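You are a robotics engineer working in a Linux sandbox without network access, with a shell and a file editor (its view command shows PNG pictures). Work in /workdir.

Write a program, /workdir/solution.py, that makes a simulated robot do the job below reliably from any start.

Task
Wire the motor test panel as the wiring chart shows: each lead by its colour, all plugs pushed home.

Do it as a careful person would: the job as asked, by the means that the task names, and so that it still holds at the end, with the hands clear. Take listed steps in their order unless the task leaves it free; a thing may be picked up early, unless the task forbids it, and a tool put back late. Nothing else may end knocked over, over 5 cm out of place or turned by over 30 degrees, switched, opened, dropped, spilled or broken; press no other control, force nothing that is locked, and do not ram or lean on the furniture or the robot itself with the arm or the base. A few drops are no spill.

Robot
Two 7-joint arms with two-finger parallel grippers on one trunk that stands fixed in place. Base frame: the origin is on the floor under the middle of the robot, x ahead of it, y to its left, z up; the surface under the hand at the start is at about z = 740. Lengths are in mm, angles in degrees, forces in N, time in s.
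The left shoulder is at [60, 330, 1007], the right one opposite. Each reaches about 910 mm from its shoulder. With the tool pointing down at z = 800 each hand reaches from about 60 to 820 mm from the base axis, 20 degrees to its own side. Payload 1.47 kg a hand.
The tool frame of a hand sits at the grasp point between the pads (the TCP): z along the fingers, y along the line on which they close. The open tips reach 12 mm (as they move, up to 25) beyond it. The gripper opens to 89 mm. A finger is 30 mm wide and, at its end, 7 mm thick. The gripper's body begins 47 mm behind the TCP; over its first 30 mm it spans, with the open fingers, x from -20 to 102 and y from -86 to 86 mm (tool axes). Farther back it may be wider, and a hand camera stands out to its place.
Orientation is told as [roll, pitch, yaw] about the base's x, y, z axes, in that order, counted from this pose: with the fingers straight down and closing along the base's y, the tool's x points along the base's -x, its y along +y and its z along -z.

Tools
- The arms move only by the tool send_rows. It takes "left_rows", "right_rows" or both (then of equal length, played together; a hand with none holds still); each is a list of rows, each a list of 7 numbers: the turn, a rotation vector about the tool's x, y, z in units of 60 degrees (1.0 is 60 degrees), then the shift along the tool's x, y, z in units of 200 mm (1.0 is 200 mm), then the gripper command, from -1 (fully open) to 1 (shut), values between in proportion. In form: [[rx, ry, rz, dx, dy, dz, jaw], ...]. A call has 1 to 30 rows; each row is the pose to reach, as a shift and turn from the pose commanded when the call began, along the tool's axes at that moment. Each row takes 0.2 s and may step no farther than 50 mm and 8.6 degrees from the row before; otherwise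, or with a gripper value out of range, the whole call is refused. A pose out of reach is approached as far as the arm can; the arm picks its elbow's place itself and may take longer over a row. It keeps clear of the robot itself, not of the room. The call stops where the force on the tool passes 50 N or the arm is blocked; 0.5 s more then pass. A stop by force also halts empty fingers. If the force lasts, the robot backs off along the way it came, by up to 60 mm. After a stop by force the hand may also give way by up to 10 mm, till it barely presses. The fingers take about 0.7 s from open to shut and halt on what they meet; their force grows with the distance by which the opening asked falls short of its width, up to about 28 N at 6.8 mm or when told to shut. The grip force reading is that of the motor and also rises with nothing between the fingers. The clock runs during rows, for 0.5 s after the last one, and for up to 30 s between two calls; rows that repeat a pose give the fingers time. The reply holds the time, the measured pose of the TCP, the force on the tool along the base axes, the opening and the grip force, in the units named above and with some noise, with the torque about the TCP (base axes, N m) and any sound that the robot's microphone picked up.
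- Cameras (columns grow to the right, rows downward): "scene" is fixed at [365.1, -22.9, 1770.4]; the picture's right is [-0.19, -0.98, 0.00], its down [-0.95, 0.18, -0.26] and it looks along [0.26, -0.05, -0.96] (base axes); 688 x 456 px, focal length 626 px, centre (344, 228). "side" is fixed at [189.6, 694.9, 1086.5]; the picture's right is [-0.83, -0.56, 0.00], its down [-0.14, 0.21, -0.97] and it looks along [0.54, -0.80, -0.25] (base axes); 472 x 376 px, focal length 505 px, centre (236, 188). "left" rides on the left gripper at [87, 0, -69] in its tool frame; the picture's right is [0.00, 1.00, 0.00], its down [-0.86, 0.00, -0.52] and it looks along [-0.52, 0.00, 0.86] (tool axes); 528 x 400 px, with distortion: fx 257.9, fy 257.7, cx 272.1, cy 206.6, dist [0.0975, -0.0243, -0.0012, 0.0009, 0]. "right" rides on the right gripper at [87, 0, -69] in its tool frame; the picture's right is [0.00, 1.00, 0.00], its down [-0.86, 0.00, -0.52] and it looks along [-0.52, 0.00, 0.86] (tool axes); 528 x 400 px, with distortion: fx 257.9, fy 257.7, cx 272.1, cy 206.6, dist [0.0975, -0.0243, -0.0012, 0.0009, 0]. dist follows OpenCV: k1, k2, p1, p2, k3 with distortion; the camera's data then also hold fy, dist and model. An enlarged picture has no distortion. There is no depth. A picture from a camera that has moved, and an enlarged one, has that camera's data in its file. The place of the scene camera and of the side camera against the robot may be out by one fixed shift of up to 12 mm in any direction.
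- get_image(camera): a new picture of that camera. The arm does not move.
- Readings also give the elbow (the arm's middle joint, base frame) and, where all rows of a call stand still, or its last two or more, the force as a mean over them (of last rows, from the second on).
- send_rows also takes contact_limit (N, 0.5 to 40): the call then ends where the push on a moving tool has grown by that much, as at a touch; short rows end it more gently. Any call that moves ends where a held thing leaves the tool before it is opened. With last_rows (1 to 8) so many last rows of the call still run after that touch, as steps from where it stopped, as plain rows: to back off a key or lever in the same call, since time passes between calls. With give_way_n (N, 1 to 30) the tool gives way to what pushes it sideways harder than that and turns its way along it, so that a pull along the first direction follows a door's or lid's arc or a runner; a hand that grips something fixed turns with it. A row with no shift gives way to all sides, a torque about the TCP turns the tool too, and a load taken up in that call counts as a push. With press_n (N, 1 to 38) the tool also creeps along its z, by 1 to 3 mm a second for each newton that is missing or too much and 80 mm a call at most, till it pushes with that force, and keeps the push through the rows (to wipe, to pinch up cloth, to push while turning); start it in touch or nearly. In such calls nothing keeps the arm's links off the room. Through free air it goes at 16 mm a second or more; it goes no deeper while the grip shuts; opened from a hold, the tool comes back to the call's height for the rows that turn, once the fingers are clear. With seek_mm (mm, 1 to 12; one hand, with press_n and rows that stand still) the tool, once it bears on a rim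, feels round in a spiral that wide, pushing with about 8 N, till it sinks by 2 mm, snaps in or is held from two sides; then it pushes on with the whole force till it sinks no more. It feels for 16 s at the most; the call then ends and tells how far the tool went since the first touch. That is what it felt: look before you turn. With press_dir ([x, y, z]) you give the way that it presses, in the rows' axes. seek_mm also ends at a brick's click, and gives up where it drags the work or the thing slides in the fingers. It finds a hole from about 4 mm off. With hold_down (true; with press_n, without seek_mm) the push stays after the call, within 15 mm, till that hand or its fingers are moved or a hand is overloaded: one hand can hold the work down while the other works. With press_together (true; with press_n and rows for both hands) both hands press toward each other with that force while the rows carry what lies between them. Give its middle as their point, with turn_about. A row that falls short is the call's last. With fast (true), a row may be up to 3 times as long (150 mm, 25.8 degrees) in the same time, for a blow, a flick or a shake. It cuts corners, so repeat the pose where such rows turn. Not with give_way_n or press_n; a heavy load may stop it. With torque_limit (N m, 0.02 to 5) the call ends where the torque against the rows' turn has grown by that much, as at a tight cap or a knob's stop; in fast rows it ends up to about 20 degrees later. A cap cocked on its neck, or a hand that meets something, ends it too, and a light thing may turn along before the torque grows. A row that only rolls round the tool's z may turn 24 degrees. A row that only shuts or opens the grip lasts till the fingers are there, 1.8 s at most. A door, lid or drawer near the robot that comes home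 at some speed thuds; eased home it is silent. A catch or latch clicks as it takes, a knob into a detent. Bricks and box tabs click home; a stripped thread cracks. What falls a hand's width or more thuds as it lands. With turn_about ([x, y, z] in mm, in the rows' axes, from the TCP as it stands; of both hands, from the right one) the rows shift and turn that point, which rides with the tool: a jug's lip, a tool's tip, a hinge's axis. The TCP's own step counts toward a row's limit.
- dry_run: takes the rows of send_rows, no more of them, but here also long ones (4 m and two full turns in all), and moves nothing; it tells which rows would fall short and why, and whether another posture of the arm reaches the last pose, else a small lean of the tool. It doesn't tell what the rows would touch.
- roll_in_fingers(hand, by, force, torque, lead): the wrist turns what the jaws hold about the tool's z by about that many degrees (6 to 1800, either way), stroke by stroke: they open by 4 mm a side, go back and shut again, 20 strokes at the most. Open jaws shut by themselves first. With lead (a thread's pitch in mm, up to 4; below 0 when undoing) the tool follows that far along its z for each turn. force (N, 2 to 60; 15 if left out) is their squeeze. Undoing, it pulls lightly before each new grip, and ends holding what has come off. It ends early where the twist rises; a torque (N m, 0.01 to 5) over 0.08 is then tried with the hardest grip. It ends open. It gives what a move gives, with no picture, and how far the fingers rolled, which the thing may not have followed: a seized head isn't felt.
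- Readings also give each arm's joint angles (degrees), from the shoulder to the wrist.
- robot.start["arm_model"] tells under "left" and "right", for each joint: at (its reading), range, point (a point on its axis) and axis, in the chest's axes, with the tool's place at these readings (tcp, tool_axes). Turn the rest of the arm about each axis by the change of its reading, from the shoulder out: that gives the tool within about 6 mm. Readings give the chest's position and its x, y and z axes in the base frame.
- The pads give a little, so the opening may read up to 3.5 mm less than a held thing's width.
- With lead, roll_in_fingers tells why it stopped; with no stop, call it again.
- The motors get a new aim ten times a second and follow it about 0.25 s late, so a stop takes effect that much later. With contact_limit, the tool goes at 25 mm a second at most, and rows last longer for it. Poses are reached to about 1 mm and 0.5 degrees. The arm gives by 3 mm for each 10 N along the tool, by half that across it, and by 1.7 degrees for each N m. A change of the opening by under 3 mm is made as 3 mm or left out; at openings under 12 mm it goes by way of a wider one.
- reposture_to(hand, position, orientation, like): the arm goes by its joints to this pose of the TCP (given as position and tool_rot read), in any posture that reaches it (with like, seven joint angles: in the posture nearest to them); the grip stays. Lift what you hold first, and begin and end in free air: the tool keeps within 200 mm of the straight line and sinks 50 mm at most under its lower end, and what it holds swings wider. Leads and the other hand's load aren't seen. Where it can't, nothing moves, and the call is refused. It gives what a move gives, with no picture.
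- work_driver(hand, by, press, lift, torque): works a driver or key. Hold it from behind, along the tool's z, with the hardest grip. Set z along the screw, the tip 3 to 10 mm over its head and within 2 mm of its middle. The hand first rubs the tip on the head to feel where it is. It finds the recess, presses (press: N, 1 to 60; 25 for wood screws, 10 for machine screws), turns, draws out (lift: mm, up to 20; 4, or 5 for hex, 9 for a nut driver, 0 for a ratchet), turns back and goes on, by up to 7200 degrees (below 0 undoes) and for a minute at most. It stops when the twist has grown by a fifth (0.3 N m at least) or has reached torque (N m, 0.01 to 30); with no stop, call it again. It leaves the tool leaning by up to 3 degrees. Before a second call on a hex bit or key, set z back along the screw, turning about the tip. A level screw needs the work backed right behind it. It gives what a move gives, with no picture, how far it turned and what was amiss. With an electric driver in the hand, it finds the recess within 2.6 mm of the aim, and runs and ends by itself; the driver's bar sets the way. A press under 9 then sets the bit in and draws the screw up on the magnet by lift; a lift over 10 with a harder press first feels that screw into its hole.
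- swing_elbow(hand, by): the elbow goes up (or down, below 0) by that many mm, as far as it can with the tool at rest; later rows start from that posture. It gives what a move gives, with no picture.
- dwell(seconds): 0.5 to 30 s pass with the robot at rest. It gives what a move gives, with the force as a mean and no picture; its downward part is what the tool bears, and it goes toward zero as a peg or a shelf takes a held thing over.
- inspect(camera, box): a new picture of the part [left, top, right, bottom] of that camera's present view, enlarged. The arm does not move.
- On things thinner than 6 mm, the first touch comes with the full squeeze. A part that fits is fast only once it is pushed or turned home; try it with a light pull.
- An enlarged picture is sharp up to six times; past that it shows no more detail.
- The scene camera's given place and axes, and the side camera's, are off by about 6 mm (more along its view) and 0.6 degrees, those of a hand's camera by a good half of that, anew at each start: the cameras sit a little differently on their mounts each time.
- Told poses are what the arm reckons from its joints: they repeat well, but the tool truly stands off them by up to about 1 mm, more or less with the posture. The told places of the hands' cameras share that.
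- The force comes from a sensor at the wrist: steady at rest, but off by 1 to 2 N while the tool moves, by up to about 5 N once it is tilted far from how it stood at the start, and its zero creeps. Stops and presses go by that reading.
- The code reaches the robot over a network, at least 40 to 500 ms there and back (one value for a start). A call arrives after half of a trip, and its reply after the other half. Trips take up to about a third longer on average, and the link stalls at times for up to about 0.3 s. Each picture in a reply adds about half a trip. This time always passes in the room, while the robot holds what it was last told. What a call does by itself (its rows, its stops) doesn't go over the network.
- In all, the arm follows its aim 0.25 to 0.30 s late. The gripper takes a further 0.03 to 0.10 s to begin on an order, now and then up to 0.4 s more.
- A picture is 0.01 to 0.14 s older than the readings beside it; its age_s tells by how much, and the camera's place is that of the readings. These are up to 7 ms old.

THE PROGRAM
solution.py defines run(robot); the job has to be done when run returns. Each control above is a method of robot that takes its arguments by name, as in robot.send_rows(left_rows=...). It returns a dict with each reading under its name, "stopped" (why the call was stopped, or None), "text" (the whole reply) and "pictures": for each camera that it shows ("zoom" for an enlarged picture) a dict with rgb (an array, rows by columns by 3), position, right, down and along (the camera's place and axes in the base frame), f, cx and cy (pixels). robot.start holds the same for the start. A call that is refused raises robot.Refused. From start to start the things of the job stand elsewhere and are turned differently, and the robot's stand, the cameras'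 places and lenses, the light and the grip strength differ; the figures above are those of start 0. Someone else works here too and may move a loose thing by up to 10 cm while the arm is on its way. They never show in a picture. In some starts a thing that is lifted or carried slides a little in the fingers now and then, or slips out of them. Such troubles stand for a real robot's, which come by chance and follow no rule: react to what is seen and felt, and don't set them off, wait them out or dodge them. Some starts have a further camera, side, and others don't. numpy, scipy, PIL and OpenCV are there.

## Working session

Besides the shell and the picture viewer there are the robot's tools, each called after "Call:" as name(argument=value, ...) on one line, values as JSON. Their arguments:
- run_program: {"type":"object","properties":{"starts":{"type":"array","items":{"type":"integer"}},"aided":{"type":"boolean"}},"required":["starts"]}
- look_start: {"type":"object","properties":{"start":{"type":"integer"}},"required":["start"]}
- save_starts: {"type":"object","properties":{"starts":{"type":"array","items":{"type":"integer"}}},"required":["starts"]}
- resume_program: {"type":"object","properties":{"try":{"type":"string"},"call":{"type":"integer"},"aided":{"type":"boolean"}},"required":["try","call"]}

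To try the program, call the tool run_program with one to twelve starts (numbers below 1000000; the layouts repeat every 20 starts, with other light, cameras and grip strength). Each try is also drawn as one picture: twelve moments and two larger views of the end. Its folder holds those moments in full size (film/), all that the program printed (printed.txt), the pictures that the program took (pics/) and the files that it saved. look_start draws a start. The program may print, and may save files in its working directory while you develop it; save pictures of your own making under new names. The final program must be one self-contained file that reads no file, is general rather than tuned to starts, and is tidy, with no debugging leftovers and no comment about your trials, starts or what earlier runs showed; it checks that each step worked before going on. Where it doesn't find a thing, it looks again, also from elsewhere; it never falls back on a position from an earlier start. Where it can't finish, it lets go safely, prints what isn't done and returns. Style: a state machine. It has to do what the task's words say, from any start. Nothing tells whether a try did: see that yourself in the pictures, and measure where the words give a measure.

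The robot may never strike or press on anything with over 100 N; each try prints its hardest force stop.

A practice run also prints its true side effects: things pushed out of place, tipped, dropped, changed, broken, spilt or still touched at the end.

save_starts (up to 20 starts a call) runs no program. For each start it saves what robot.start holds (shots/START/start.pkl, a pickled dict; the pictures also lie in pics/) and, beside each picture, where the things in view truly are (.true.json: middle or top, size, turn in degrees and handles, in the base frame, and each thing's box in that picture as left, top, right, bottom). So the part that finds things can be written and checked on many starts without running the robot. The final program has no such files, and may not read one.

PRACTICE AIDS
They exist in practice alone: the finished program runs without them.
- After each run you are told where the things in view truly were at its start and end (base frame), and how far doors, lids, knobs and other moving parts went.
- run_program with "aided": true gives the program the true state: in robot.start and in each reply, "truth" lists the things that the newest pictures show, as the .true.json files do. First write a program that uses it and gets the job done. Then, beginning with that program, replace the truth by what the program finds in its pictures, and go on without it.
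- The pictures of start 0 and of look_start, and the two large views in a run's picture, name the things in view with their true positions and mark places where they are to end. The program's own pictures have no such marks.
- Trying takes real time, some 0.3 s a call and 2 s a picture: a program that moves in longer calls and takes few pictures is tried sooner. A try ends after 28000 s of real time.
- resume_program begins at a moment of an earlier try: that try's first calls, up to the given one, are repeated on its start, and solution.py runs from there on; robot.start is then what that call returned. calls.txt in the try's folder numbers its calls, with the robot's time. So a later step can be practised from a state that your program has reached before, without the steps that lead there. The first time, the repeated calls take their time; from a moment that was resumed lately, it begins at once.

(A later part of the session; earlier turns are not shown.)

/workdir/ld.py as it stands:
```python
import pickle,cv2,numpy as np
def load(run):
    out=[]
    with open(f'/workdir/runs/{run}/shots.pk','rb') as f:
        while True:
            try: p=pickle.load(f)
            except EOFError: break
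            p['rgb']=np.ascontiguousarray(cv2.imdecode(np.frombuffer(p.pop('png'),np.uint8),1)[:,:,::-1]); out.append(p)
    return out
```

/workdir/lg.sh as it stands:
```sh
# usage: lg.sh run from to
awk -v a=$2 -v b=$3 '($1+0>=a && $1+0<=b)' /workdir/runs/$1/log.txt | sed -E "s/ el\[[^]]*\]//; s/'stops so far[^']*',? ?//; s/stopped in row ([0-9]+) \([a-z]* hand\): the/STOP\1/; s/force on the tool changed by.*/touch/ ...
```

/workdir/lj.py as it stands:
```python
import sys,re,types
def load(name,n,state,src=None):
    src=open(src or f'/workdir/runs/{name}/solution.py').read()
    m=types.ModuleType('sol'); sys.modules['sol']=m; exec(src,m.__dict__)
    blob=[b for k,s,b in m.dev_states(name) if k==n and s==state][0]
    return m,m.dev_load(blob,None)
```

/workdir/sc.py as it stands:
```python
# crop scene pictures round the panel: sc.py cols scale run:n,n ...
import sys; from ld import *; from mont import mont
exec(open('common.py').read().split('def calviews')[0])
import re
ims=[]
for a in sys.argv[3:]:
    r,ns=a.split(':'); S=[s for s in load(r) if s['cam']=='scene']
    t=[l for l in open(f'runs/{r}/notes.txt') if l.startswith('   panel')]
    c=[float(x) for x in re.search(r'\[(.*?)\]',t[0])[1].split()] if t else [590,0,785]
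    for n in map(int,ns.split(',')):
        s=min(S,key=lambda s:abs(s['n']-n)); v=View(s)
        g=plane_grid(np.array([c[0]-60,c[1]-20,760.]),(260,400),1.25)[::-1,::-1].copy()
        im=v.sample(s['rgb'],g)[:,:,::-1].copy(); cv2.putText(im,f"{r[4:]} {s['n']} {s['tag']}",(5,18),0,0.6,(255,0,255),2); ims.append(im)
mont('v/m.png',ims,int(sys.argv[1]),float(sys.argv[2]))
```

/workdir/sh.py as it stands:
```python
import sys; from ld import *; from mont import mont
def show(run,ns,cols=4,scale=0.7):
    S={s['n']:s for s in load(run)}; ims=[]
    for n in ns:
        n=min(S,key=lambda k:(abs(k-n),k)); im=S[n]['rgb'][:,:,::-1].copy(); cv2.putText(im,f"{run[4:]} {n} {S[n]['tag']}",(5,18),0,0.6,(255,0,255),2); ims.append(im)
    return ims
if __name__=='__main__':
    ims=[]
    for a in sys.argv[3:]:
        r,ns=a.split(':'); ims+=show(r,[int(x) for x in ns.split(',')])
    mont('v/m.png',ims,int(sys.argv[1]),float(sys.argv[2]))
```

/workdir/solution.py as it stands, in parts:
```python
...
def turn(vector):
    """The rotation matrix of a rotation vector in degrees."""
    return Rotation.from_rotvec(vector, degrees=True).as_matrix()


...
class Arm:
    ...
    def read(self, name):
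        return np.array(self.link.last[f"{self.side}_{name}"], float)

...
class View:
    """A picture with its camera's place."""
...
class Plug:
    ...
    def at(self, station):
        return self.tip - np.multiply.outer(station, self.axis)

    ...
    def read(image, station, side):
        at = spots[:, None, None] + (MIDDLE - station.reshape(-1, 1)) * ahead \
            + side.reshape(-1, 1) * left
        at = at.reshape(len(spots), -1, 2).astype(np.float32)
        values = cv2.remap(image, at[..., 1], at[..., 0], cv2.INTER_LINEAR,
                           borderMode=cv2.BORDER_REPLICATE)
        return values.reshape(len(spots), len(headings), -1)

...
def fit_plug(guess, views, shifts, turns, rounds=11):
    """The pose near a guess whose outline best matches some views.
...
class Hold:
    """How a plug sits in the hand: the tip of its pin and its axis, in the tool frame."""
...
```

View /workdir/v/m.png

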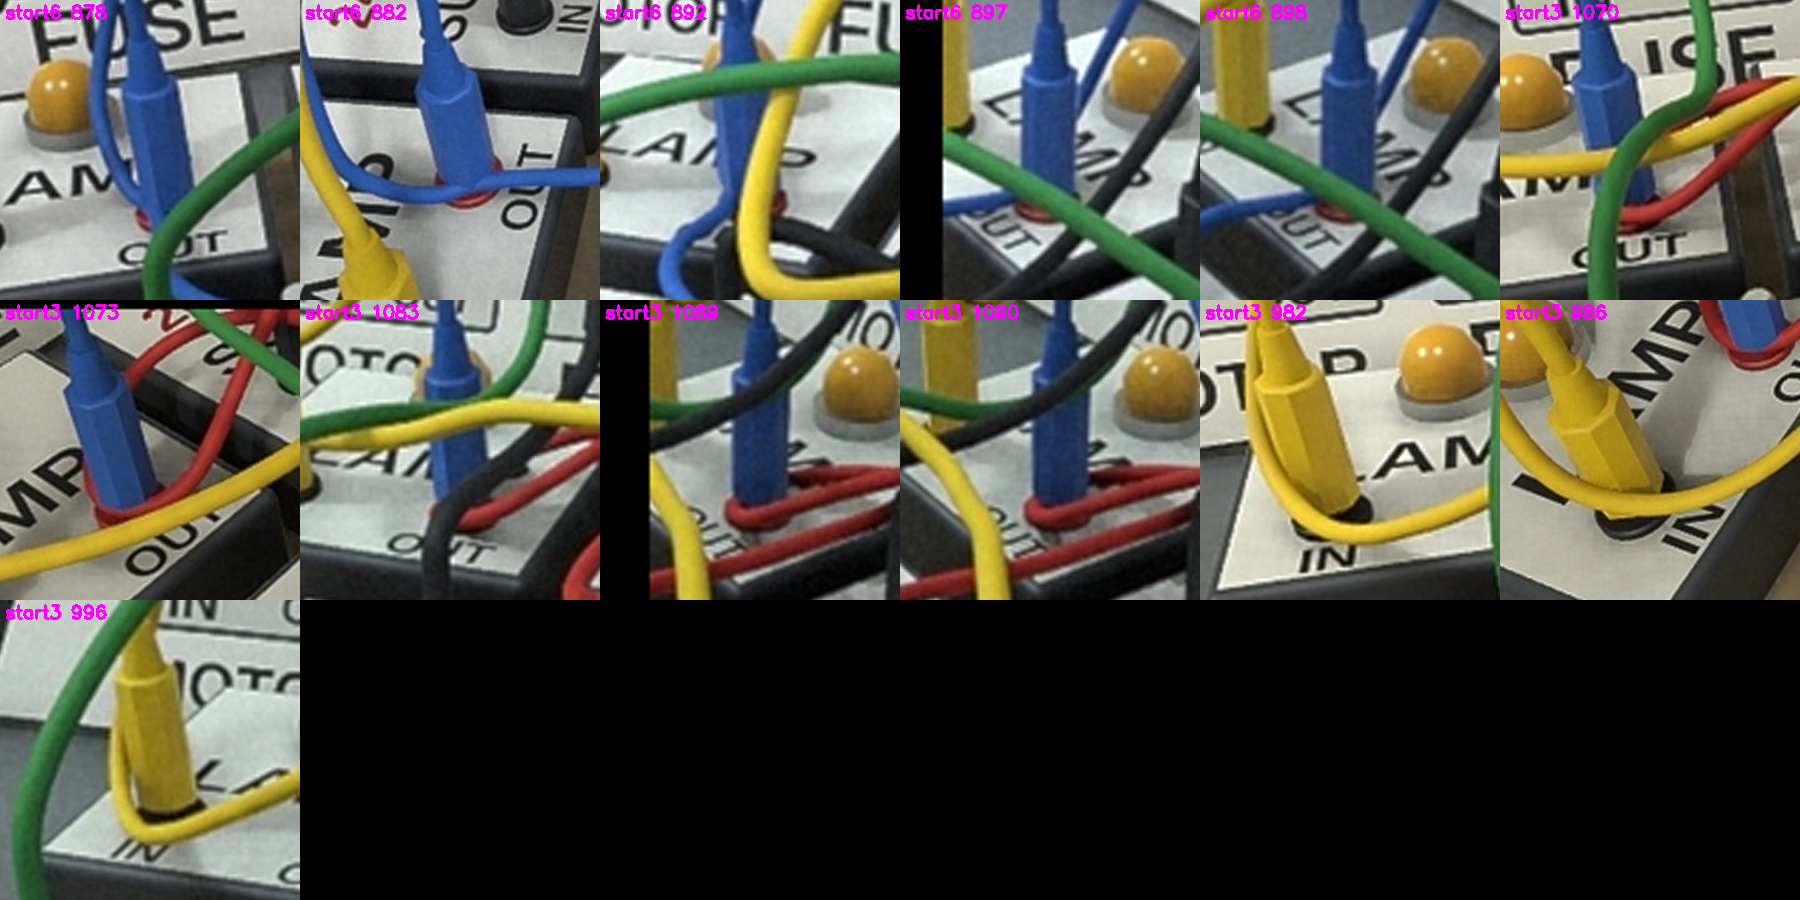

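```bash
cd /workdir && grep -n "inspect\|get_image" runs/020_start3/log.txt | sed -n '/:43[0-9] /,/:48[0-9] /p' | cut -c1-100; python3 sh.py 4 0.8 020_start3:395,441,442,484,525,526 020_start6:430,431 020_start9:715,716,801,820; python3 sc.py 4 0.8 020_start3:395,484 020_start6:394,471 >/dev/null; cp v/m.png v/m2.png;  python3 sh.py 4 0.8 020_start3:441,442,525,526 020_start6:430,431 020_start9:715,716,801,820,821
```

```text
435:435 inspect {'camera': 'right', 'box': [161, 188, 374, 349]} [TAKE]
441:441 inspect {'camera': 'right', 'box': [156, 187, 376, 353]} [ENTER]
442:442 inspect {'camera': 'right', 'box': [0, 0, 361, 273]} [ENTER]
485:485 get_image {'camera': 'scene'} [RELEASE]
```

View /workdir/v/m.png

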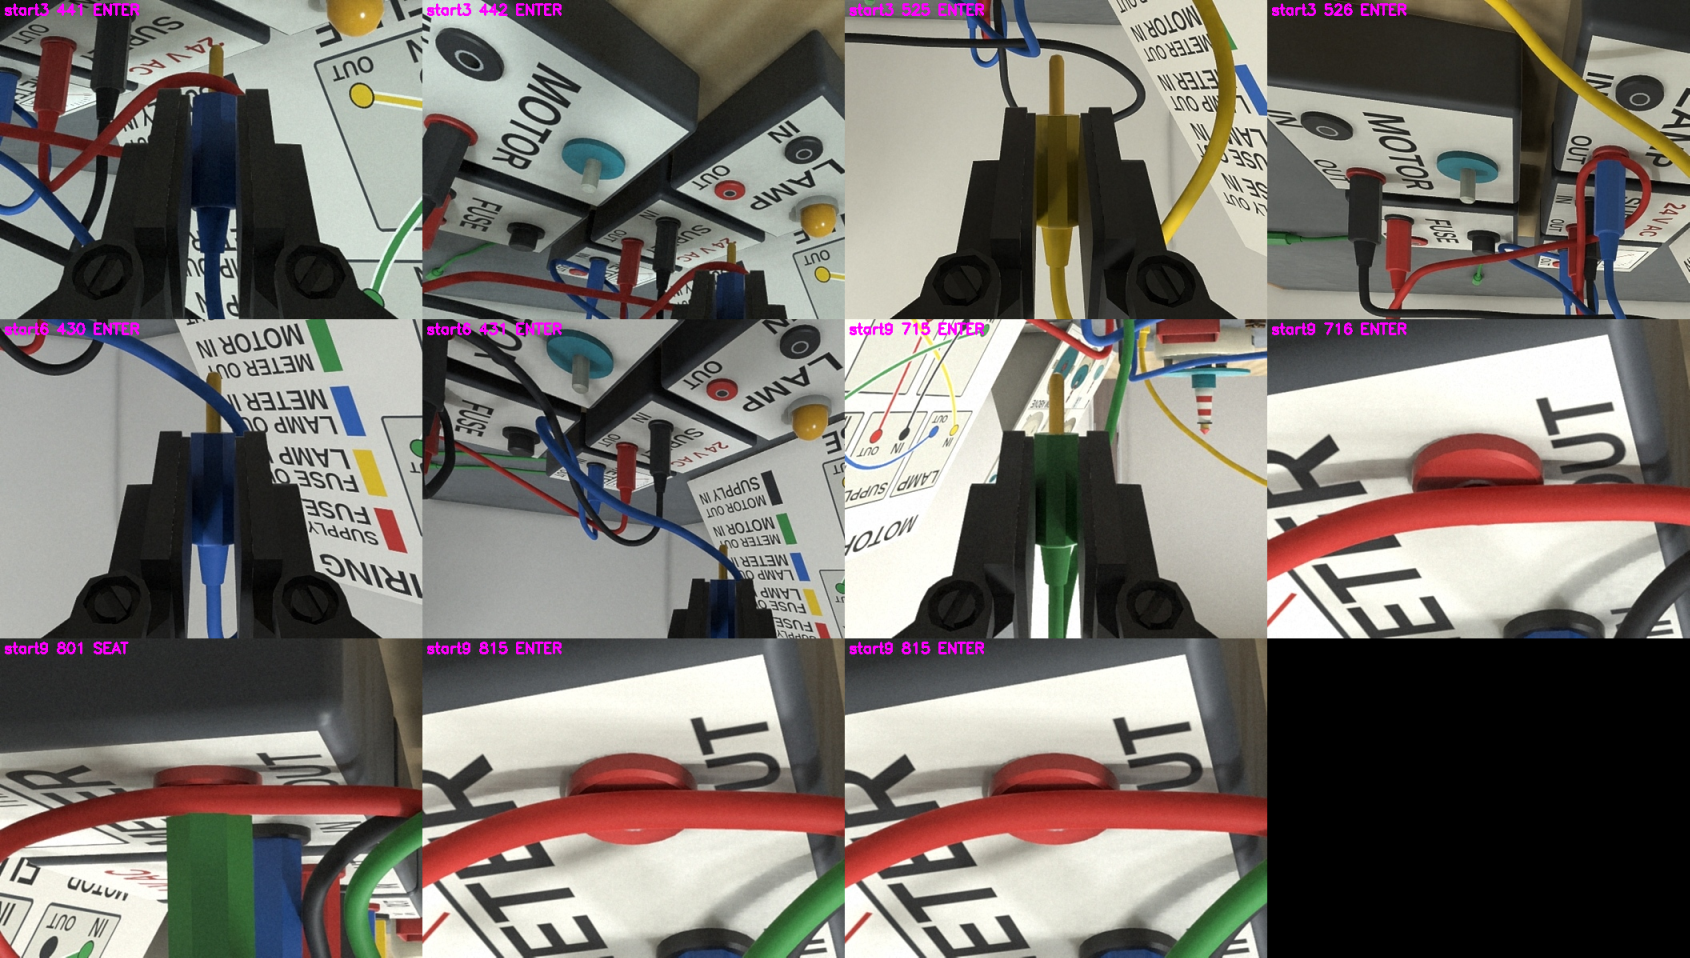

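View /workdir/v/m2.png

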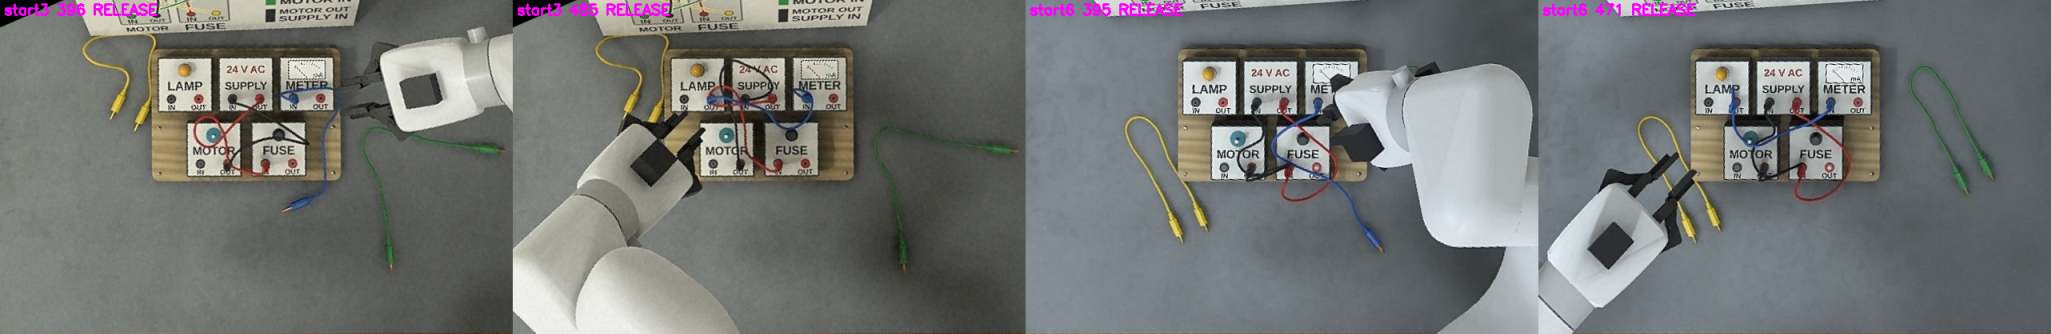

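```bash
cd /workdir && awk '/#620 FIND/,/#740 CHECK/' runs/020_start1/notes.txt | cut -c1-150 | grep -v "plan\|spot"| tail -52; echo; awk '/#562 FIND/,/#626 CHECK/' runs/020_start3/notes.txt | cut -c1-170 | grep -v "plan\|spot"; sh lg.sh 020_start1 945 961 200
```

```text
-- 1150s #620 FIND yellow [1776]
-- 1165s #632 PLAN yellow [1790]
-- 1165s #632 TAKE yellow [1790]
   refit 0.85 moved [0.7 1.  0. ] pitch 0 -0 bed 0.3 views 2 at [412.9  -1.5 745.5] h-107 p-0 err [-0.1 -0.5 -0.5] tilt 90
   ground: touched True off 0.1 nominal 0.8
   down: short 0.1 off [-0.  -0.1  0.1]
   gap 11.8
   hold 0.85 moved [-0.  -0.3 -0. ] free 0.85 [-0.1 -0.3 -0.3] a35 at [413.1  -1.3 790.4] h-107 p0 err [ 0.1 -0.3 -0.6] tilt 90
-- 1195s #649 CARRY yellow [1821]
   carry cost 1.3 to heading -135 top 931
-- 1213s #654 ENTER yellow [1867]
   hold 0.71 moved [-0.8 -0.1 -0. ] free 0.83 [-0.2  0.1  6. ] a24 at [ 491.2 -151.3  838.3] h-39 p-89 err [1.2 0.7 0.3] tilt 0
   hole from 1: [0.1 0.5 0.4]
   collar: touched True at -1.2 abs 783.8 F [0.1 0.2 1.4]
   stir free True radii 11..11
   probe 0.0 0.0: at [-0.3 -0.2 -0. ] F [-0.   0.1  0.4]
   probe 0.0 0.0: at [-0.2 -0.3 -0.1] F [-1.1  1.4  4.4]
   probe 0.0 0.0: at [ 0.1 -0.6 -0.1] F [-1.7  1.7  8.2]
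   probe 2.6 0.0: at [-1.7 -2.5 -2.7] F [-0.1  0.1  0.6]
   probe 2.6 0.0: at [-1.7 -2.5 -2.7] F [-1.4  1.6  4.8]
   probe 2.6 0.0: at [-1.6 -2.6 -2.6] F [-1.9  1.7  8.6]
   probe 2.6 0.0: at [-1.3 -2.6 -2.7] F [-1.2  1.7 12.1]
   probe 2.6 0.0: at [-0.5 -2.1 -3. ] F [-1.1  2.9 14.4]
   probe -2.6 -0.0: at [ 2.1  2.1 -0.8] F [-0.7  1.   3.4]
   probe -2.6 -0.0: at [ 2.5  1.8 -0.8] F [-1.6  2.3  7.5]
   probe 5.2 0.0: at [-3.6 -3.5 -2.6] F [0.1 0.1 0.2]
   probe 5.2 0.0: at [-3.3 -3.9 -3.4] F [-0.5  0.7  3.4]
   probe 5.2 0.0: at [-3.1 -4.  -3.4] F [-1.9  2.5  7.7]
   probe 5.2 0.0: at [-2.9 -4.1 -3.4] F [-1.5  2.6 11.2]
   probe 5.2 0.0: at [-2.4 -3.9 -3.6] F [-0.9  2.4 13.3]
   probe -5.2 -0.0: at [ 4.1  3.5 -1.5] F [-0.6  0.6  2.8]
   probe -5.2 -0.0: at [ 4.2  3.5 -1.4] F [-1.6  2.   6.5]
   probe -5.2 -0.0: at [ 4.2  3.4 -1.4] F [-1.   1.7  8.6]
   probe 1.3 2.0: at [-2.5  0.4 -3.3] F [-0.1 -0.   0.1]
   probe 1.3 2.0: at [-2.4  0.4 -3.8] F [-0.7  0.9  3.4]
   probe 1.3 2.0: at [-2.2  0.4 -3.9] F [-1.6  1.4  7.2]
   probe 1.3 2.0: at [-1.9  0.3 -3.9] F [-1.4  2.6 11. ]
   probe 1.3 2.0: at [-1.4  0.4 -4.4] F [-1.   2.4 13.2]
   probe -1.3 -2.0: at [ 1.6 -1.2 -3. ] F [ 0.2 -0.1  0. ]
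   probe -1.3 -2.0: at [ 2.  -1.1 -4.4] F [-0.1  0.5  2.7]
   probe -1.3 -2.0: at [ 2.  -1.1 -4.4] F [-1.6  2.1  6.7]
   probe -1.3 -2.0: at [ 2.7 -0.9 -4.6] F [-1.3  2.5 10.8]
   probe -1.3 -2.0: at [ 4.1 -0.4 -5.6] F [-0.3  2.8 12.8]
-- 1315s #727 PUSH yellow [2170]
   push 11.6 F [ 3.7  4.6 15.4]
-- 1322s #732 SEAT yellow [2192]
   neck gap 1.9 at 7.1 F [ 0.1 -0.   0. ]
-- 1327s #738 LET_GO yellow [2211]
-- 1333s #740 CHOOSE yellow [2218]
-- 1333s #740 CHECK yellow [2218]

-- 1072s #562 FIND yellow [1719]
-- 1088s #574 PLAN yellow [1734]
-- 1088s #574 TAKE yellow [1735]
   refit 0.84 moved [-0.2 -0.1  0.1] pitch -8 -8 bed -0.4 views 2 at [422.2 155.2 746.8] h156 p-8 err [-0.8  0.2 -0.2] tilt 82
   ground: touched True off 0.5 nominal 3.9
   down: short -0.4 off [-0.4 -0.1 -0.4]
   gap 11.7
   hold 0.81 moved [-0.1  0.1 -0. ] free 0.81 [-0.4  0.  -0.9] a36 at [422.3 154.7 792.7] h156 p-8 err [-0.7 -0.3  0.7] tilt 82
-- 1115s #589 CARRY yellow [1766]
   carry cost 1.4 to heading -135 top 924
-- 1132s #594 ENTER yellow [1817]
   hold 0.73 moved [ 0.   0.6 -0.1] free 0.77 [-0.4  0.5 -3.9] a44 at [489.8 -51.4 837.8] h159 p-90 err [ 2.8  2.6 -2.2] tilt 41
   hole from 1: [0.2 0.1 0.2]
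   collar: touched False at -7.5 abs 777.0 F [0.6 0.6 0.2]
   collar: touched False at -7.8 abs 776.7 F [0.7 0.6 0.3]
   stir free True radii 11..11
   probe 0.0 0.0: at [-0.7 -0.6 -3. ] F [-0.1 -0.   0.1]
   probe 0.0 0.0: at [-0.5 -0.5 -6.2] F [0.  0.  0.2]
-- 1167s #612 PUSH yellow [1891]
   push 11.7 F [-0.8  3.  11.1]
-- 1174s #617 SEAT yellow [1901]
   neck gap 0.0 at 7.2 F [ 0.   0.2 -0.1]
-- 1179s #623 LET_GO yellow [1918]
-- 1189s #626 CHOOSE yellow [1932]
-- 1189s #626 CHECK yellow [1932]
945 inspect 'right', 'box': [243, 0, 528, 216]} [FIND]
946 inspect 'right', 'box': [0, 184, 285, 400]} [FIND]
947 inspect 'right', 'box': [243, 184, 528, 400]} [FIND]
948 inspect 'right', 'box': [220, 160, 313, 230]} [FIND]
949 inspect 'right', 'box': [225, 145, 321, 218]} [FIND]
950 t=1600.5 send r [389.8, -265.3, 980.1] [0.0, 31.0, 90.2] F[ 1.3 -0.6 0.6] g26.3 q[-23 -25 46 134 -12 74 113] 
951 t=1602.2 repo r [403.1, -295.4, 905.3] [-4.2, 46.6, 88.2] F[ 1.2 -0.5 0.6] g26.3 q[-51 -25 79 141 -22 63 126] like_err 1 
952 t=1603.6 repo r [384.7, -316.2, 813.4] [0.0, 52.8, 96.2] F[ 1.2 -0.6 0.9] g26.3 q[-77 -26 108 147 -30 52 137] like_err 3 
953 inspect 'right', 'box': [167, 205, 371, 360]} [TAKE]
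954 t=1606.0 send r [360.0, -318.6, 809.0] [-33.7, 47.4, 70.1] F[ 1.1 -0.3 0.5] g26.3 q[-54 -35 95 161 -32 38 161] {cl: 5} 
955 inspect 'right', 'box': [169, 203, 373, 358]} [TAKE]
956 t=1608.0 send r [384.4, -316.9, 812.8] [0.3, 52.8, 96.3] F[ 1.7 -0.9 0.4] g26.3 q[-76 -28 108 147 -28 51 135] {cl: 5} 
957 t=1609.8 send r [384.8, -314.3, 813.5] [-0.1, 54.7, 96.5] F[ 1.3 -0.5 0.6] g26.3 q[-76 -30 109 147 -27 51 136] {cl: 5} 
958 t=1612.7 send r [384.6, -314.0, 777.9] [-0.2, 55.2, 96.4] F[ 1.4 -0.3 0.5] g26.3 q[-83 -36 118 146 -24 46 137] {cl: 4} ['STOP11 touch
959 get_image 'scene'} [TAKE]
960 get_image 'right'} [TAKE]
961 get_image 'side'} [TAKE]
```

```bash
cd /workdir && python3 sh.py 4 0.9 020_start3:589,595,596,624 020_start1:649,655,656,680,953,960,1003,1095
```

```text
(no output)
```

View /workdir/v/m.png

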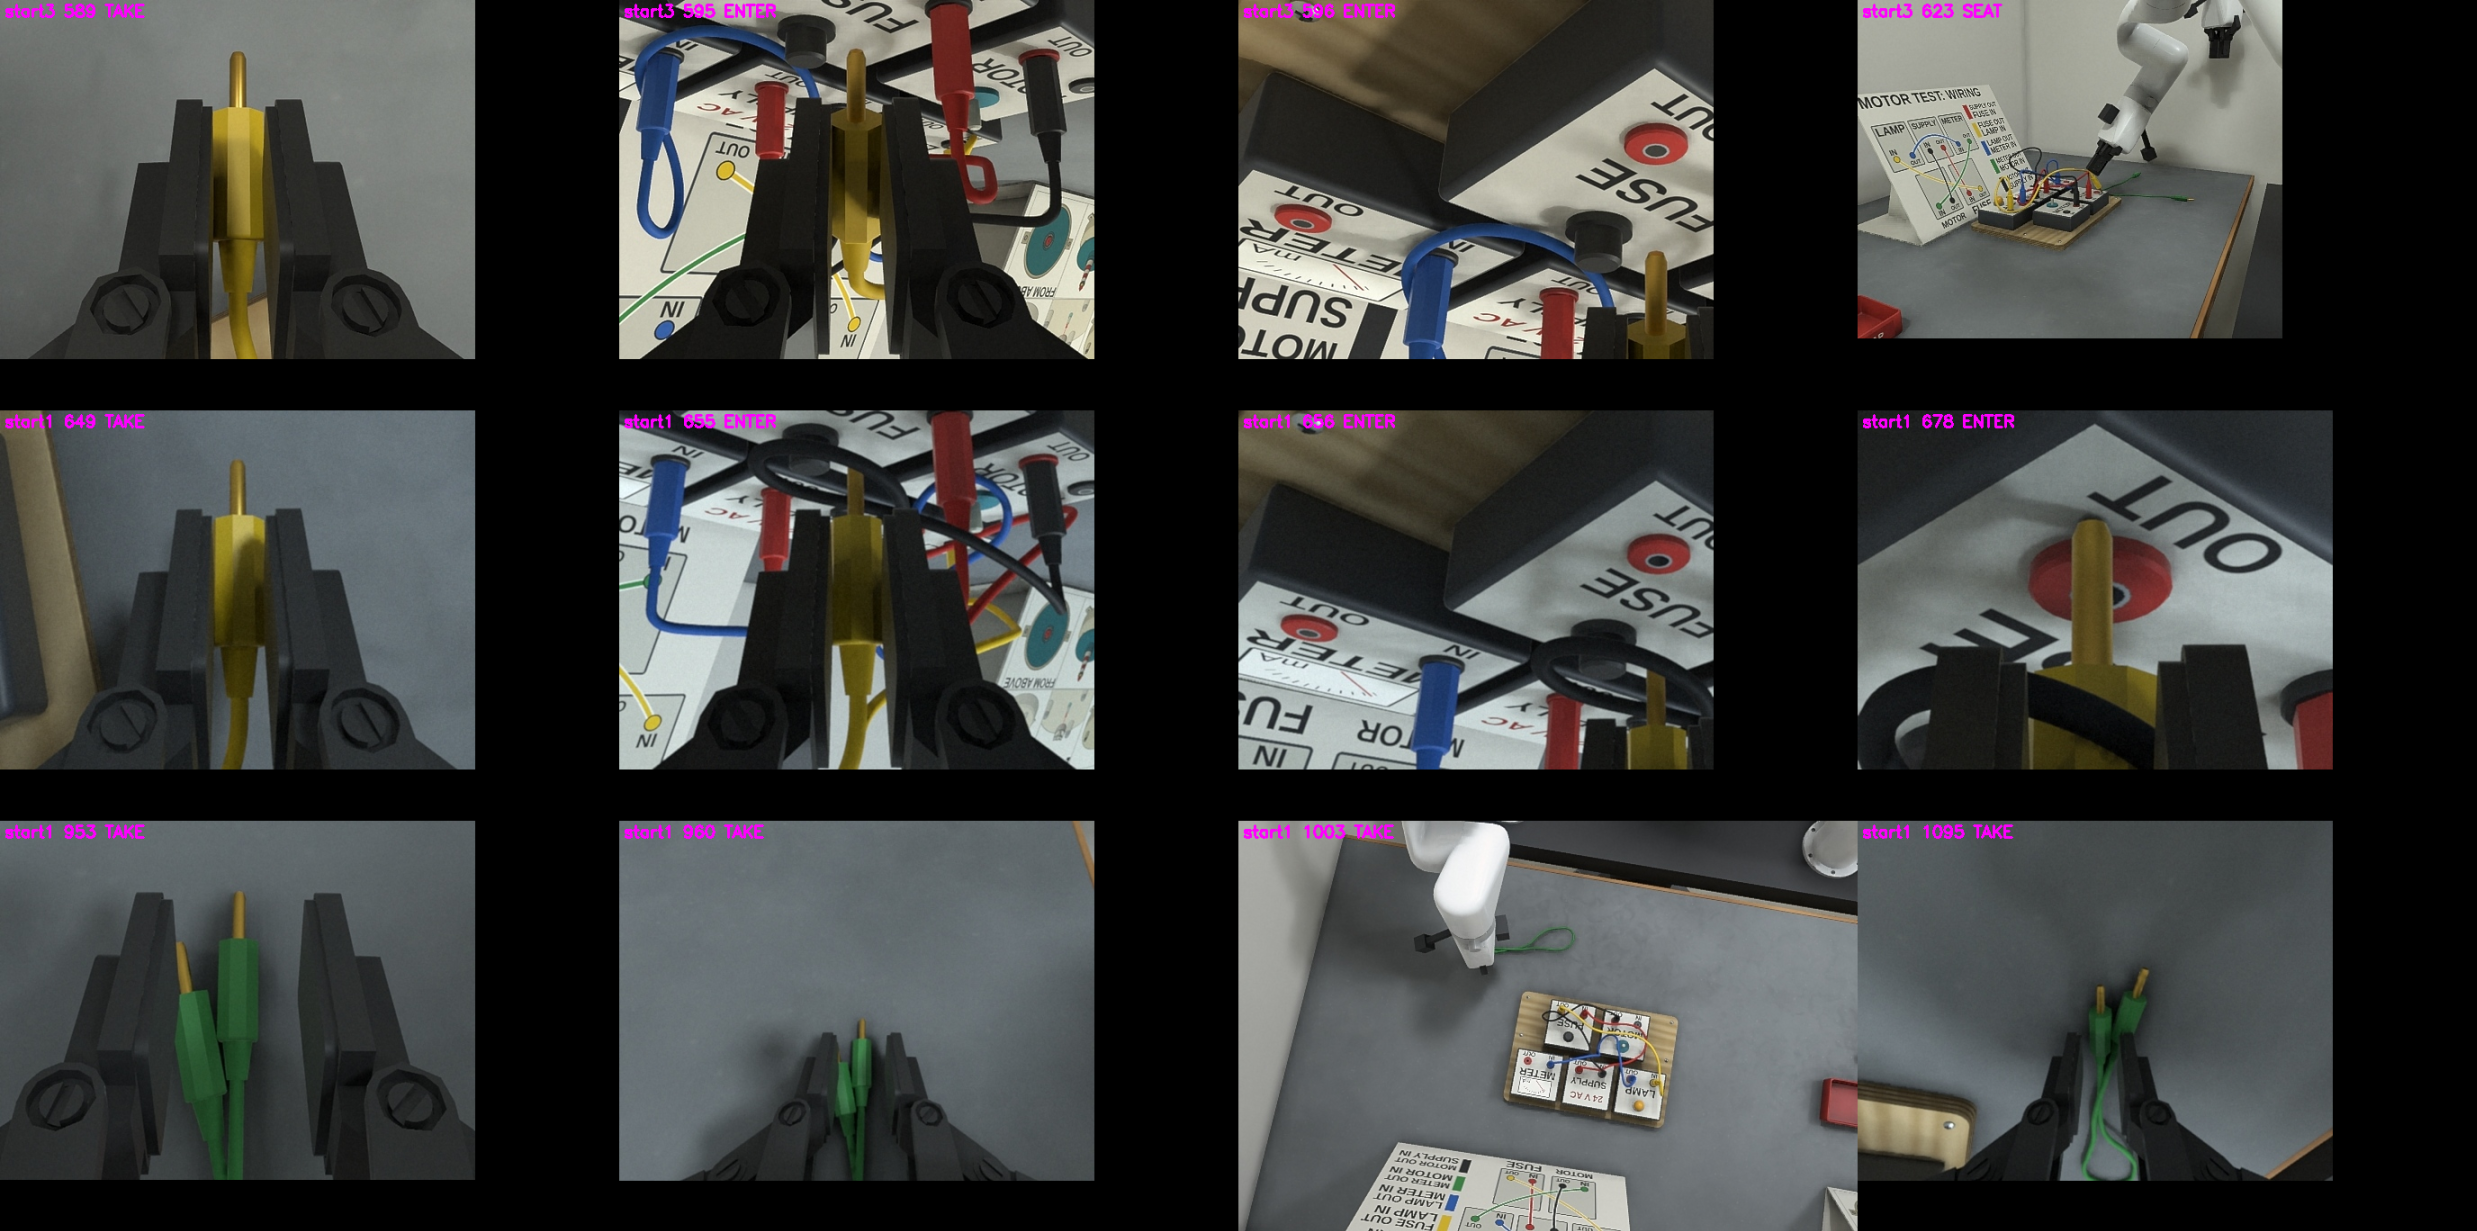

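```bash
cd /workdir && cat > an4.py <<'E'
from ld import *
import glob,os
for r in sorted(os.path.basename(p) for p in glob.glob('runs/020_*')):
    S=[s for s in load(r) if s['cam']=='scene' and s['truth']]
    T=[t for t in S[-1]['truth'] if t['name'].endswith('lead')]
    if r.endswith('start2'): print(T[0])
    print(r,[(t['name'][:3],[round(x) for x in t.get('size',[])],round(t['centre'][2])) for t in T])
E
python3 an4.py; cat src/x_arm.py src/x_settle.py
```

```text
020_start1 [('red', [], 814), ('yel', [], 828), ('blu', [], 823), ('gre', [], 747), ('bla', [], 825)]
020_start10 [('red', [], 814), ('yel', [], 850), ('blu', [], 824), ('gre', [], 825), ('bla', [], 823)]
020_start11 [('red', [], 823), ('yel', [], 818), ('blu', [], 829), ('gre', [], 837), ('bla', [], 829)]
020_start12 [('red', [], 830), ('yel', [], 820), ('blu', [], 832), ('gre', [], 843), ('bla', [], 805)]
020_start13 [('red', [], 818), ('yel', [], 822), ('blu', [], 824), ('gre', [], 835), ('bla', [], 823)]
020_start14 [('red', [], 817), ('yel', [], 881), ('blu', [], 836), ('gre', [], 833), ('bla', [], 852)]
{'name': 'red lead', 'centre': [547.0, 103.0, 809.0], 'corners': [[490.0, 41.0, 826.0], [590.0, 49.0, 826.0], [588.0, 132.0, 791.0], [533.0, 162.0, 784.0]], 'top_z': 842.0}
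020_start2 [('red', [], 809), ('yel', [], 844), ('blu', [], 822), ('gre', [], 827), ('bla', [], 816)]
020_start3 [('red', [], 814), ('yel', [], 835), ('blu', [], 820), ('gre', [], 846), ('bla', [], 854)]
020_start5 [('red', [], 816), ('yel', [], 849), ('blu', [], 826), ('gre', [], 846), ('bla', [], 811)]
020_start6 [('red', [], 803), ('yel', [], 854), ('blu', [], 814), ('gre', [], 829), ('bla', [], 812)]
020_start8 [('red', [], 814), ('yel', [], 873), ('blu', [], 830), ('gre', [], 872), ('bla', [], 821)]
020_start9 [('red', [], 811), ('yel', [], 850), ('blu', [], 828), ('gre', [], 829), ('bla', [], 816)]
def run(robot):
    robot=Spy(robot); link=Link(robot)
    L,R=Arm(link,'left'),Arm(link,'right'); L.other,R.other=R,L
    panel=find_panel([View(p) for p in link.last['pictures'].values()])[0]; room=Room(panel); print(panel.pose)
    E=Eye(R)
    for q in ([25,45,0,75,0,40,0],[40,30,0,60,0,40,90]):
        R.park(room)
        print(L.repose(np.radians(q)),L.pose[0],np.degrees(L.joints))
        pl=L.chain.forward(L.joints)[2][0]
        robot.get_image(camera='scene')
        mid=(pl[3]+pl[5])/2
        for hs,sl in (((-60,-90,-120),(80,70)),((-90,-120,-150),(40,50))):
            if R.look_at(room,mid,430,hs,sl): E.crop([0,0],E.size)
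def run(robot):
    robot=Spy(robot); link=Link(robot)
    L,Rr=Arm(link,'left'),Arm(link,'right'); L.other,Rr.other=Rr,L
    eyes={a.side:Eye(a) for a in(L,Rr)}
    panel=find_panel([View(p) for p in robot.start['pictures'].values()])[0]; print(panel.pose)
    room=Room(panel); L.park(room); Rr.park(room)
    corners=panel.to_base([[x,y,0] for x in(-65,65) for y in(-128,128)])
    np.set_printoptions(precision=2)
    for arm in(L,):
        sg=arm.sign
        for hs,sl,d in[((60,90,120),(0,10),270),((-60,-90,-120),(0,10),270),((150,180,210),(50,40),300),((0,30,-30),(-25,-15),270),((120,90),(45,35),300)]:
            ok=arm.look_at(room,panel.origin,d,[sg*h for h in hs],sl)
            for k in range(4):
                robot.tag='panel'; v=eyes[arm.side].shoot(corners); f=find_collars(v,panel,SOCKETS,20)
                if k==0: f0=f; e=0
                at=np.array([panel.socket(n) for n in f if n in f0]); e=(v.project(at)-[f[n] for n in f if n in f0]).mean(0)*d/v.focal
                print(k,link.last['time'],arm.pose[0],arm.read('tool_rot'),v.told_place,v.told_axes[:,2]*280,e)
                link.call('dwell',seconds=0.5)
```

```bash
cd /workdir && cat > an4.py <<'E'
from ld import *
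import glob,os,collections
H=collections.defaultdict(list); X=[]
for r in sorted(os.path.basename(p) for p in glob.glob('runs/020_*')+glob.glob('runs/019_*')):
    S=[s for s in load(r) if s['cam']=='scene' and s['truth'] and s['tag'] in('RELEASE','FINISH')]
    import re
    t=[l for l in open(f'runs/{r}/notes.txt') if l.startswith('   panel')]
    c=np.array([float(x) for x in re.search(r'\[(.*?)\]',t[0])[1].split()])[:3]
    for s in S:
        for t in s['truth']:
            if t['name'].endswith('lead') and min(t['corners'][0][2],t['corners'][1][2])>820 and max(t['corners'][0][2],t['corners'][1][2])<830:
                H[t['name']].append(t['top_z']-785); X+=[np.array(k)-c for k in t['corners'][2:]]
for k,v in H.items(): print(k,np.percentile(v,[0,25,50,75,90,100]))
X=np.array(X); print(np.percentile(X,[0,2,10,50,90,98,100],axis=0).round())
E
python3 an4.py
```

```text
yellow lead [ 61.   64.   73.  136.5 151.7 155. ]
green lead [62.  74.  76.  78.5 80.  80. ]
red lead [57.  57.  57.  58.  58.2 59. ]
blue lead [62. 62. 62. 63. 63. 76.]
black lead [67.  67.  67.5 68.  68.  68. ]
[[ -51. -115.  -11.]
 [ -50. -115.  -10.]
 [ -16.   27.   -0.]
 [  49.   92.   38.]
 [  74.  115.   60.]
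 [  76.  116.   73.]
 [  76.  140.   78.]]
```

```bash
cd /workdir && sed -i "s/if t\['name'\].endswith('lead') and min.*/if t['name'].endswith('lead') and sum(u['name']==t['name'][:-4]+'plug' and 794<u['centre'][2]<800 for u in s['truth'])==2:/; s/t\['corners'\]\[2:\]/t['corners']/" an4.py && python3 an4.py
```

```text
red lead [ 56.  58.  61.  67.  75. 124.]
black lead [ 55.  62.  66.  75.  99. 158.]
blue lead [58.   61.   64.   69.75 72.3  77.  ]
yellow lead [ 61.   69.   79.  108.  144.6 161. ]
green lead [ 59.    62.    75.5   86.25 106.   128.  ]
[[-116. -124.  -17.]
 [ -95. -115.   -6.]
 [ -55.  -82.    3.]
 [  20.  -16.   38.]
 [  55.   77.   56.]
 [  86.  115.   88.]
 [ 112.  125.  133.]]
```

```bash
cd /workdir && sh lg.sh 020_start3 588 595 170; python3 sc.py 3 1.0 020_start3:561,622 020_start1:619,736,917,958
```

```text
588 t=1115.3 send l [438.1, 147.9, 817.2] [0.0, 46.4, -23.5] F[ 0.3 -0.3 1.1] g11.7 q[ -13 56 54 86 -28 105 -154] {cl: 7} 
589 inspect 'left', 'box': [174, 186, 384, 346]} [TAKE]
590 t=1119.6 send l [443.1, 112.8, 881.7] [-0.1, 34.2, -12.8] F[ 3. 0.6 -1.2] g11.7 q[ -21 44 61 94 -21 95 -145] {cl: 7} 
591 t=1123.4 send l [446.1, 58.3, 921.1] [0.0, 16.0, 2.1] F[ 3.4 2.2 -2.7] g11.7 q[ -27 29 68 106 -16 75 -131] {cl: 7} 
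592 t=1126.7 send l [457.9, -2.8, 914.7] [-0.5, -4.6, 19.4] F[ 2.9 3.6 -2.2] g11.7 q[ -15 20 62 113 -26 58 -102] {cl: 7} 
593 t=1129.5 send l [467.4, -55.7, 909.5] [-0.1, -23.2, 34.5] F[0.7 0.4 0.5] g11.7 q[ 11 27 48 102 -48 68 -67] {cl: 7} 
594 t=1132.3 send l [474.6, -66.8, 858.4] [-0.4, -35.3, 45.0] F[0.5 1. 0.5] g11.7 q[ 26 38 39 94 -58 78 -49] {cl: 7} 
595 inspect 'left', 'box': [171, 186, 388, 350]} [ENTER]
```

View /workdir/v/m.png

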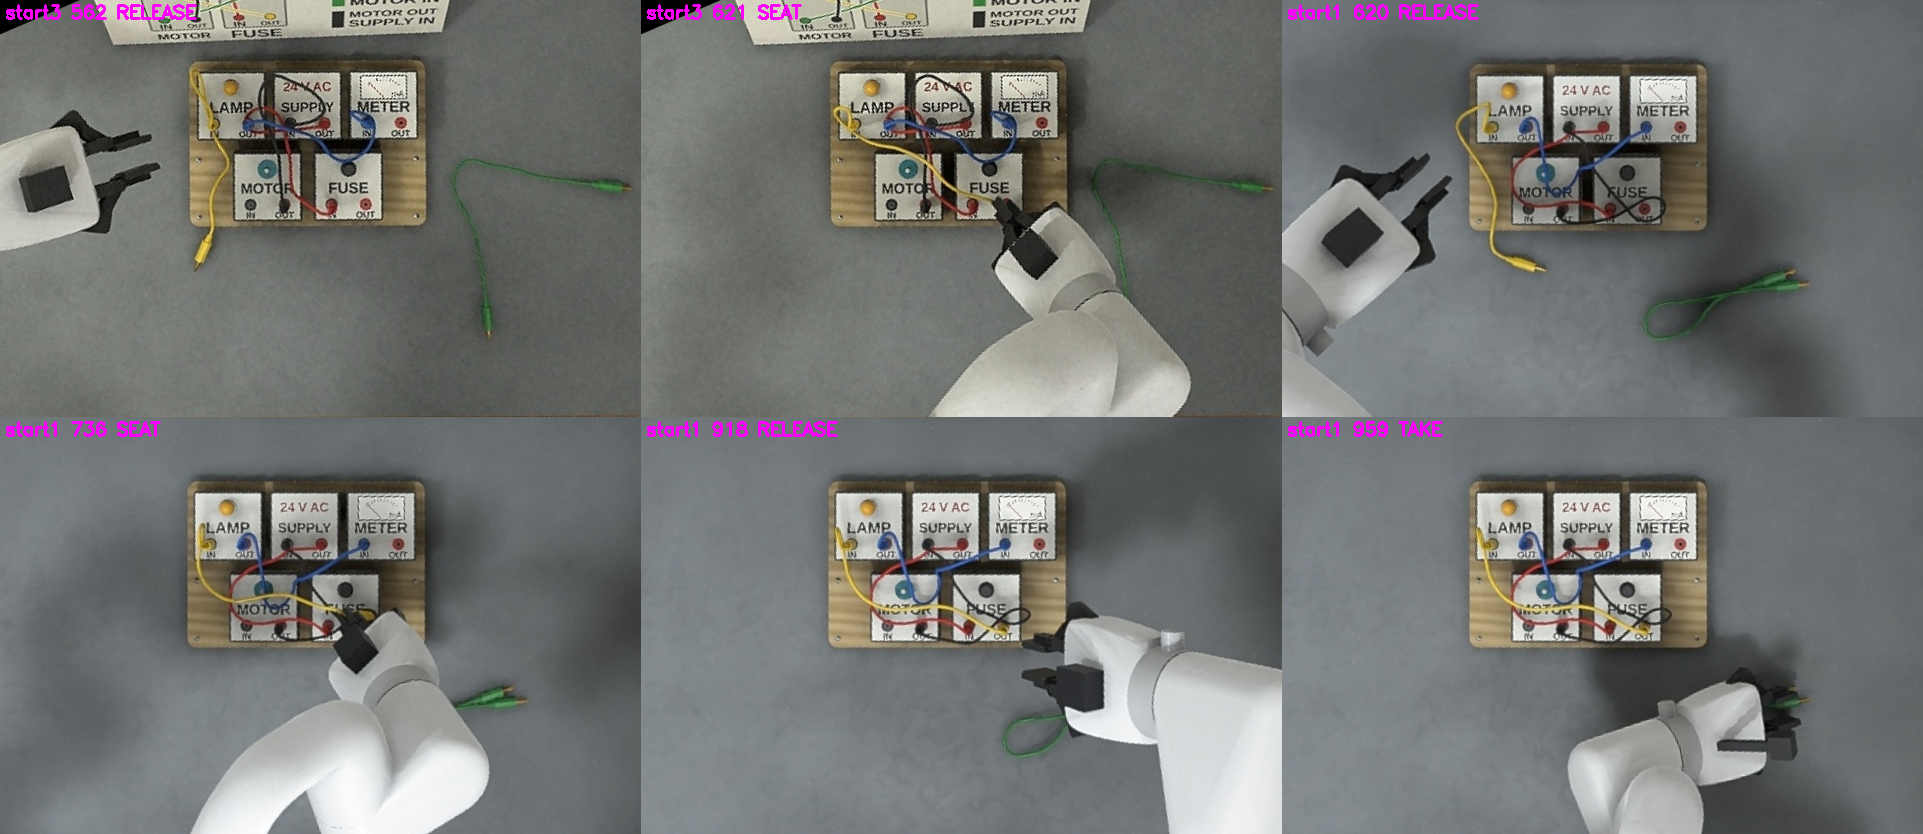

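```bash
cd /workdir && cat > h1.py <<'E'
import lj,re,glob,os,sys,pickle
from ld import load
out=[]
for name in sorted(os.path.basename(p) for p in glob.glob('runs/020_*')+glob.glob('runs/019_*')):
    S={s['n']:s for s in load(name)}
    for n in [int(x) for x in re.findall(r'#(\d+) ENTER',open(f'runs/{name}/notes.txt').read())]:
        m,job=lj.load(name,n,'ENTER'); s=S[n+1]
        T=[t for t in s['truth'] or [] if t['name']==job.lead.colour+' plug']
        p,R=job.arm.pose
        out.append(dict(name=name,n=n,shot=s,p=p,R=R,mount=job.arm.mount,tip=job.hold.tip,axis=job.hold.axis,colour=job.lead.colour,T=T))
pickle.dump(out,open('holds.pk','wb')); print(len(out))
E
python3 h1.py; cat > h2.py <<'E'
import pickle,sys
from solution import *
for d in pickle.load(open('holds.pk','rb'))[int(sys.argv[1])::2]:
    p,R=d['p'],d['R']; view=View(d['shot'],d['mount']); guess=Hold(d['tip'],d['axis']).plug(d['colour'],p,R)
    along, side = guess.axis, R[:, 1]; across = np.cross(along, side)
    plug = fit_plug(guess, [view], [3 * along, side, 0.15 * across], [0.3 * side, across], 13)
    t=min(d['T'],key=lambda t:np.linalg.norm(guess.at(26.5)-t['centre'])) if d['T'] else None
    s=f"{d['name']} {d['n']} {d['colour']:6} true tilt {t and t['tilt']} | fixed {plug.score:.2f} tilt {90+plug.pitch:.0f} |"
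    for a in (-30,-15,15,30,45):
        ax=turn(a*side)@along; g=replace(guess,tip=guess.at(33)+33*ax,axis=ax)
        f=fit_plug(g,[view],[3*ax,side,1.2*np.cross(ax,side)],[4*side,across],13)
        s+=f" {f.score-plug.score:+.2f}@{np.degrees(np.cross(along,f.axis)@side):.0f}"
    print(s,flush=True)
E
(python3 h2.py 0 > a.out &  python3 h2.py 1 > b.out; wait); cat a.out b.out | awk '{m=-9; for(i=13;i<=NF;i++){split($i,a,"@"); if(a[1]+0>m) m=a[1]+0}; if(m>0.02 || $6>5) print}'; cat a.out b.out | wc -l
```

```text
155
019_start4 142 red    true tilt 7 | fixed 0.82 tilt 0 | -0.12@-19 -0.00@-5 +0.00@3 -0.04@37 -0.02@41
020_start1 654 yellow true tilt 0 | fixed 0.72 tilt 1 | -0.01@-18 +0.10@-10 -0.08@4 -0.05@40 +0.01@43
020_start10 226 black  true tilt 4 | fixed 0.70 tilt 0 | -0.09@-21 -0.10@-11 +0.03@10 +0.01@29 +0.02@36
020_start10 957 yellow true tilt 0 | fixed 0.66 tilt 1 | -0.06@-26 -0.00@-1 +0.04@5 -0.00@33 -0.01@39
020_start11 680 yellow true tilt 1 | fixed 0.76 tilt 0 | -0.12@-22 -0.04@-4 +0.01@20 +0.03@27 +0.01@33
020_start13 642 yellow true tilt 1 | fixed 0.62 tilt 1 | +0.10@-22 +0.07@-17 -0.03@10 +0.04@33 +0.06@40
020_start2 310 black  true tilt 0 | fixed 0.57 tilt 2 | +0.06@-19 +0.09@-13 -0.08@4 -0.11@33 -0.03@44
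020_start2 599 yellow true tilt 1 | fixed 0.59 tilt 1 | +0.07@-20 +0.05@-8 +0.01@6 +0.03@33 +0.05@40
020_start3 594 yellow true tilt 41 | fixed 0.69 tilt 0 | -0.14@-21 -0.13@-3 +0.05@10 +0.07@34 +0.08@38
020_start8 386 blue   true tilt 9 | fixed 0.77 tilt 0 | -0.10@-22 -0.10@-1 +0.02@12 -0.01@23 -0.11@31
020_start8 695 green  true tilt 3 | fixed 0.71 tilt 0 | -0.06@-21 -0.05@-7 +0.09@9 +0.10@29 +0.10@35
019_start4 705 yellow true tilt 1 | fixed 0.74 tilt 0 | -0.09@-18 -0.01@-0 +0.03@7 +0.02@33 +0.01@39
020_start11 396 blue   true tilt 8 | fixed 0.74 tilt 0 | -0.08@-24 -0.03@-4 -0.04@12 -0.07@18 -0.09@30
020_start11 596 yellow true tilt 7 | fixed 0.74 tilt 1 | -0.05@-19 -0.06@-11 +0.08@11 +0.07@32 +0.06@37
020_start12 804 green  true tilt 6 | fixed 0.82 tilt 1 | -0.13@-27 -0.03@-7 -0.02@10 -0.05@19 -0.14@30
020_start2 79 red    true tilt 1 | fixed 0.76 tilt 0 | -0.25@-20 -0.02@-2 -0.00@9 +0.02@34 +0.03@37
020_start2 243 black  true tilt 1 | fixed 0.72 tilt 1 | +0.08@-13 +0.09@-12 -0.07@6 -0.09@34 +0.02@44
020_start5 389 black  true tilt 1 | fixed 0.36 tilt 1 | +0.21@-21 +0.20@-21 +0.07@19 +0.02@35 +0.07@45
020_start5 670 yellow true tilt 1 | fixed 0.65 tilt 0 | +0.05@-21 -0.00@-8 -0.13@17 -0.11@20 +0.06@39
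020_start6 429 blue   true tilt 1 | fixed 0.63 tilt 0 | +0.03@-37 -0.00@-4 +0.01@8 -0.01@16 +0.05@46
020_start8 311 black  true tilt 1 | fixed 0.68 tilt 1 | -0.08@-19 -0.07@-4 -0.01@7 +0.01@32 +0.03@38
020_start8 620 yellow true tilt 1 | fixed 0.57 tilt 0 | +0.12@-24 +0.05@-15 +0.01@0 +0.01@33 +0.05@40
155
```

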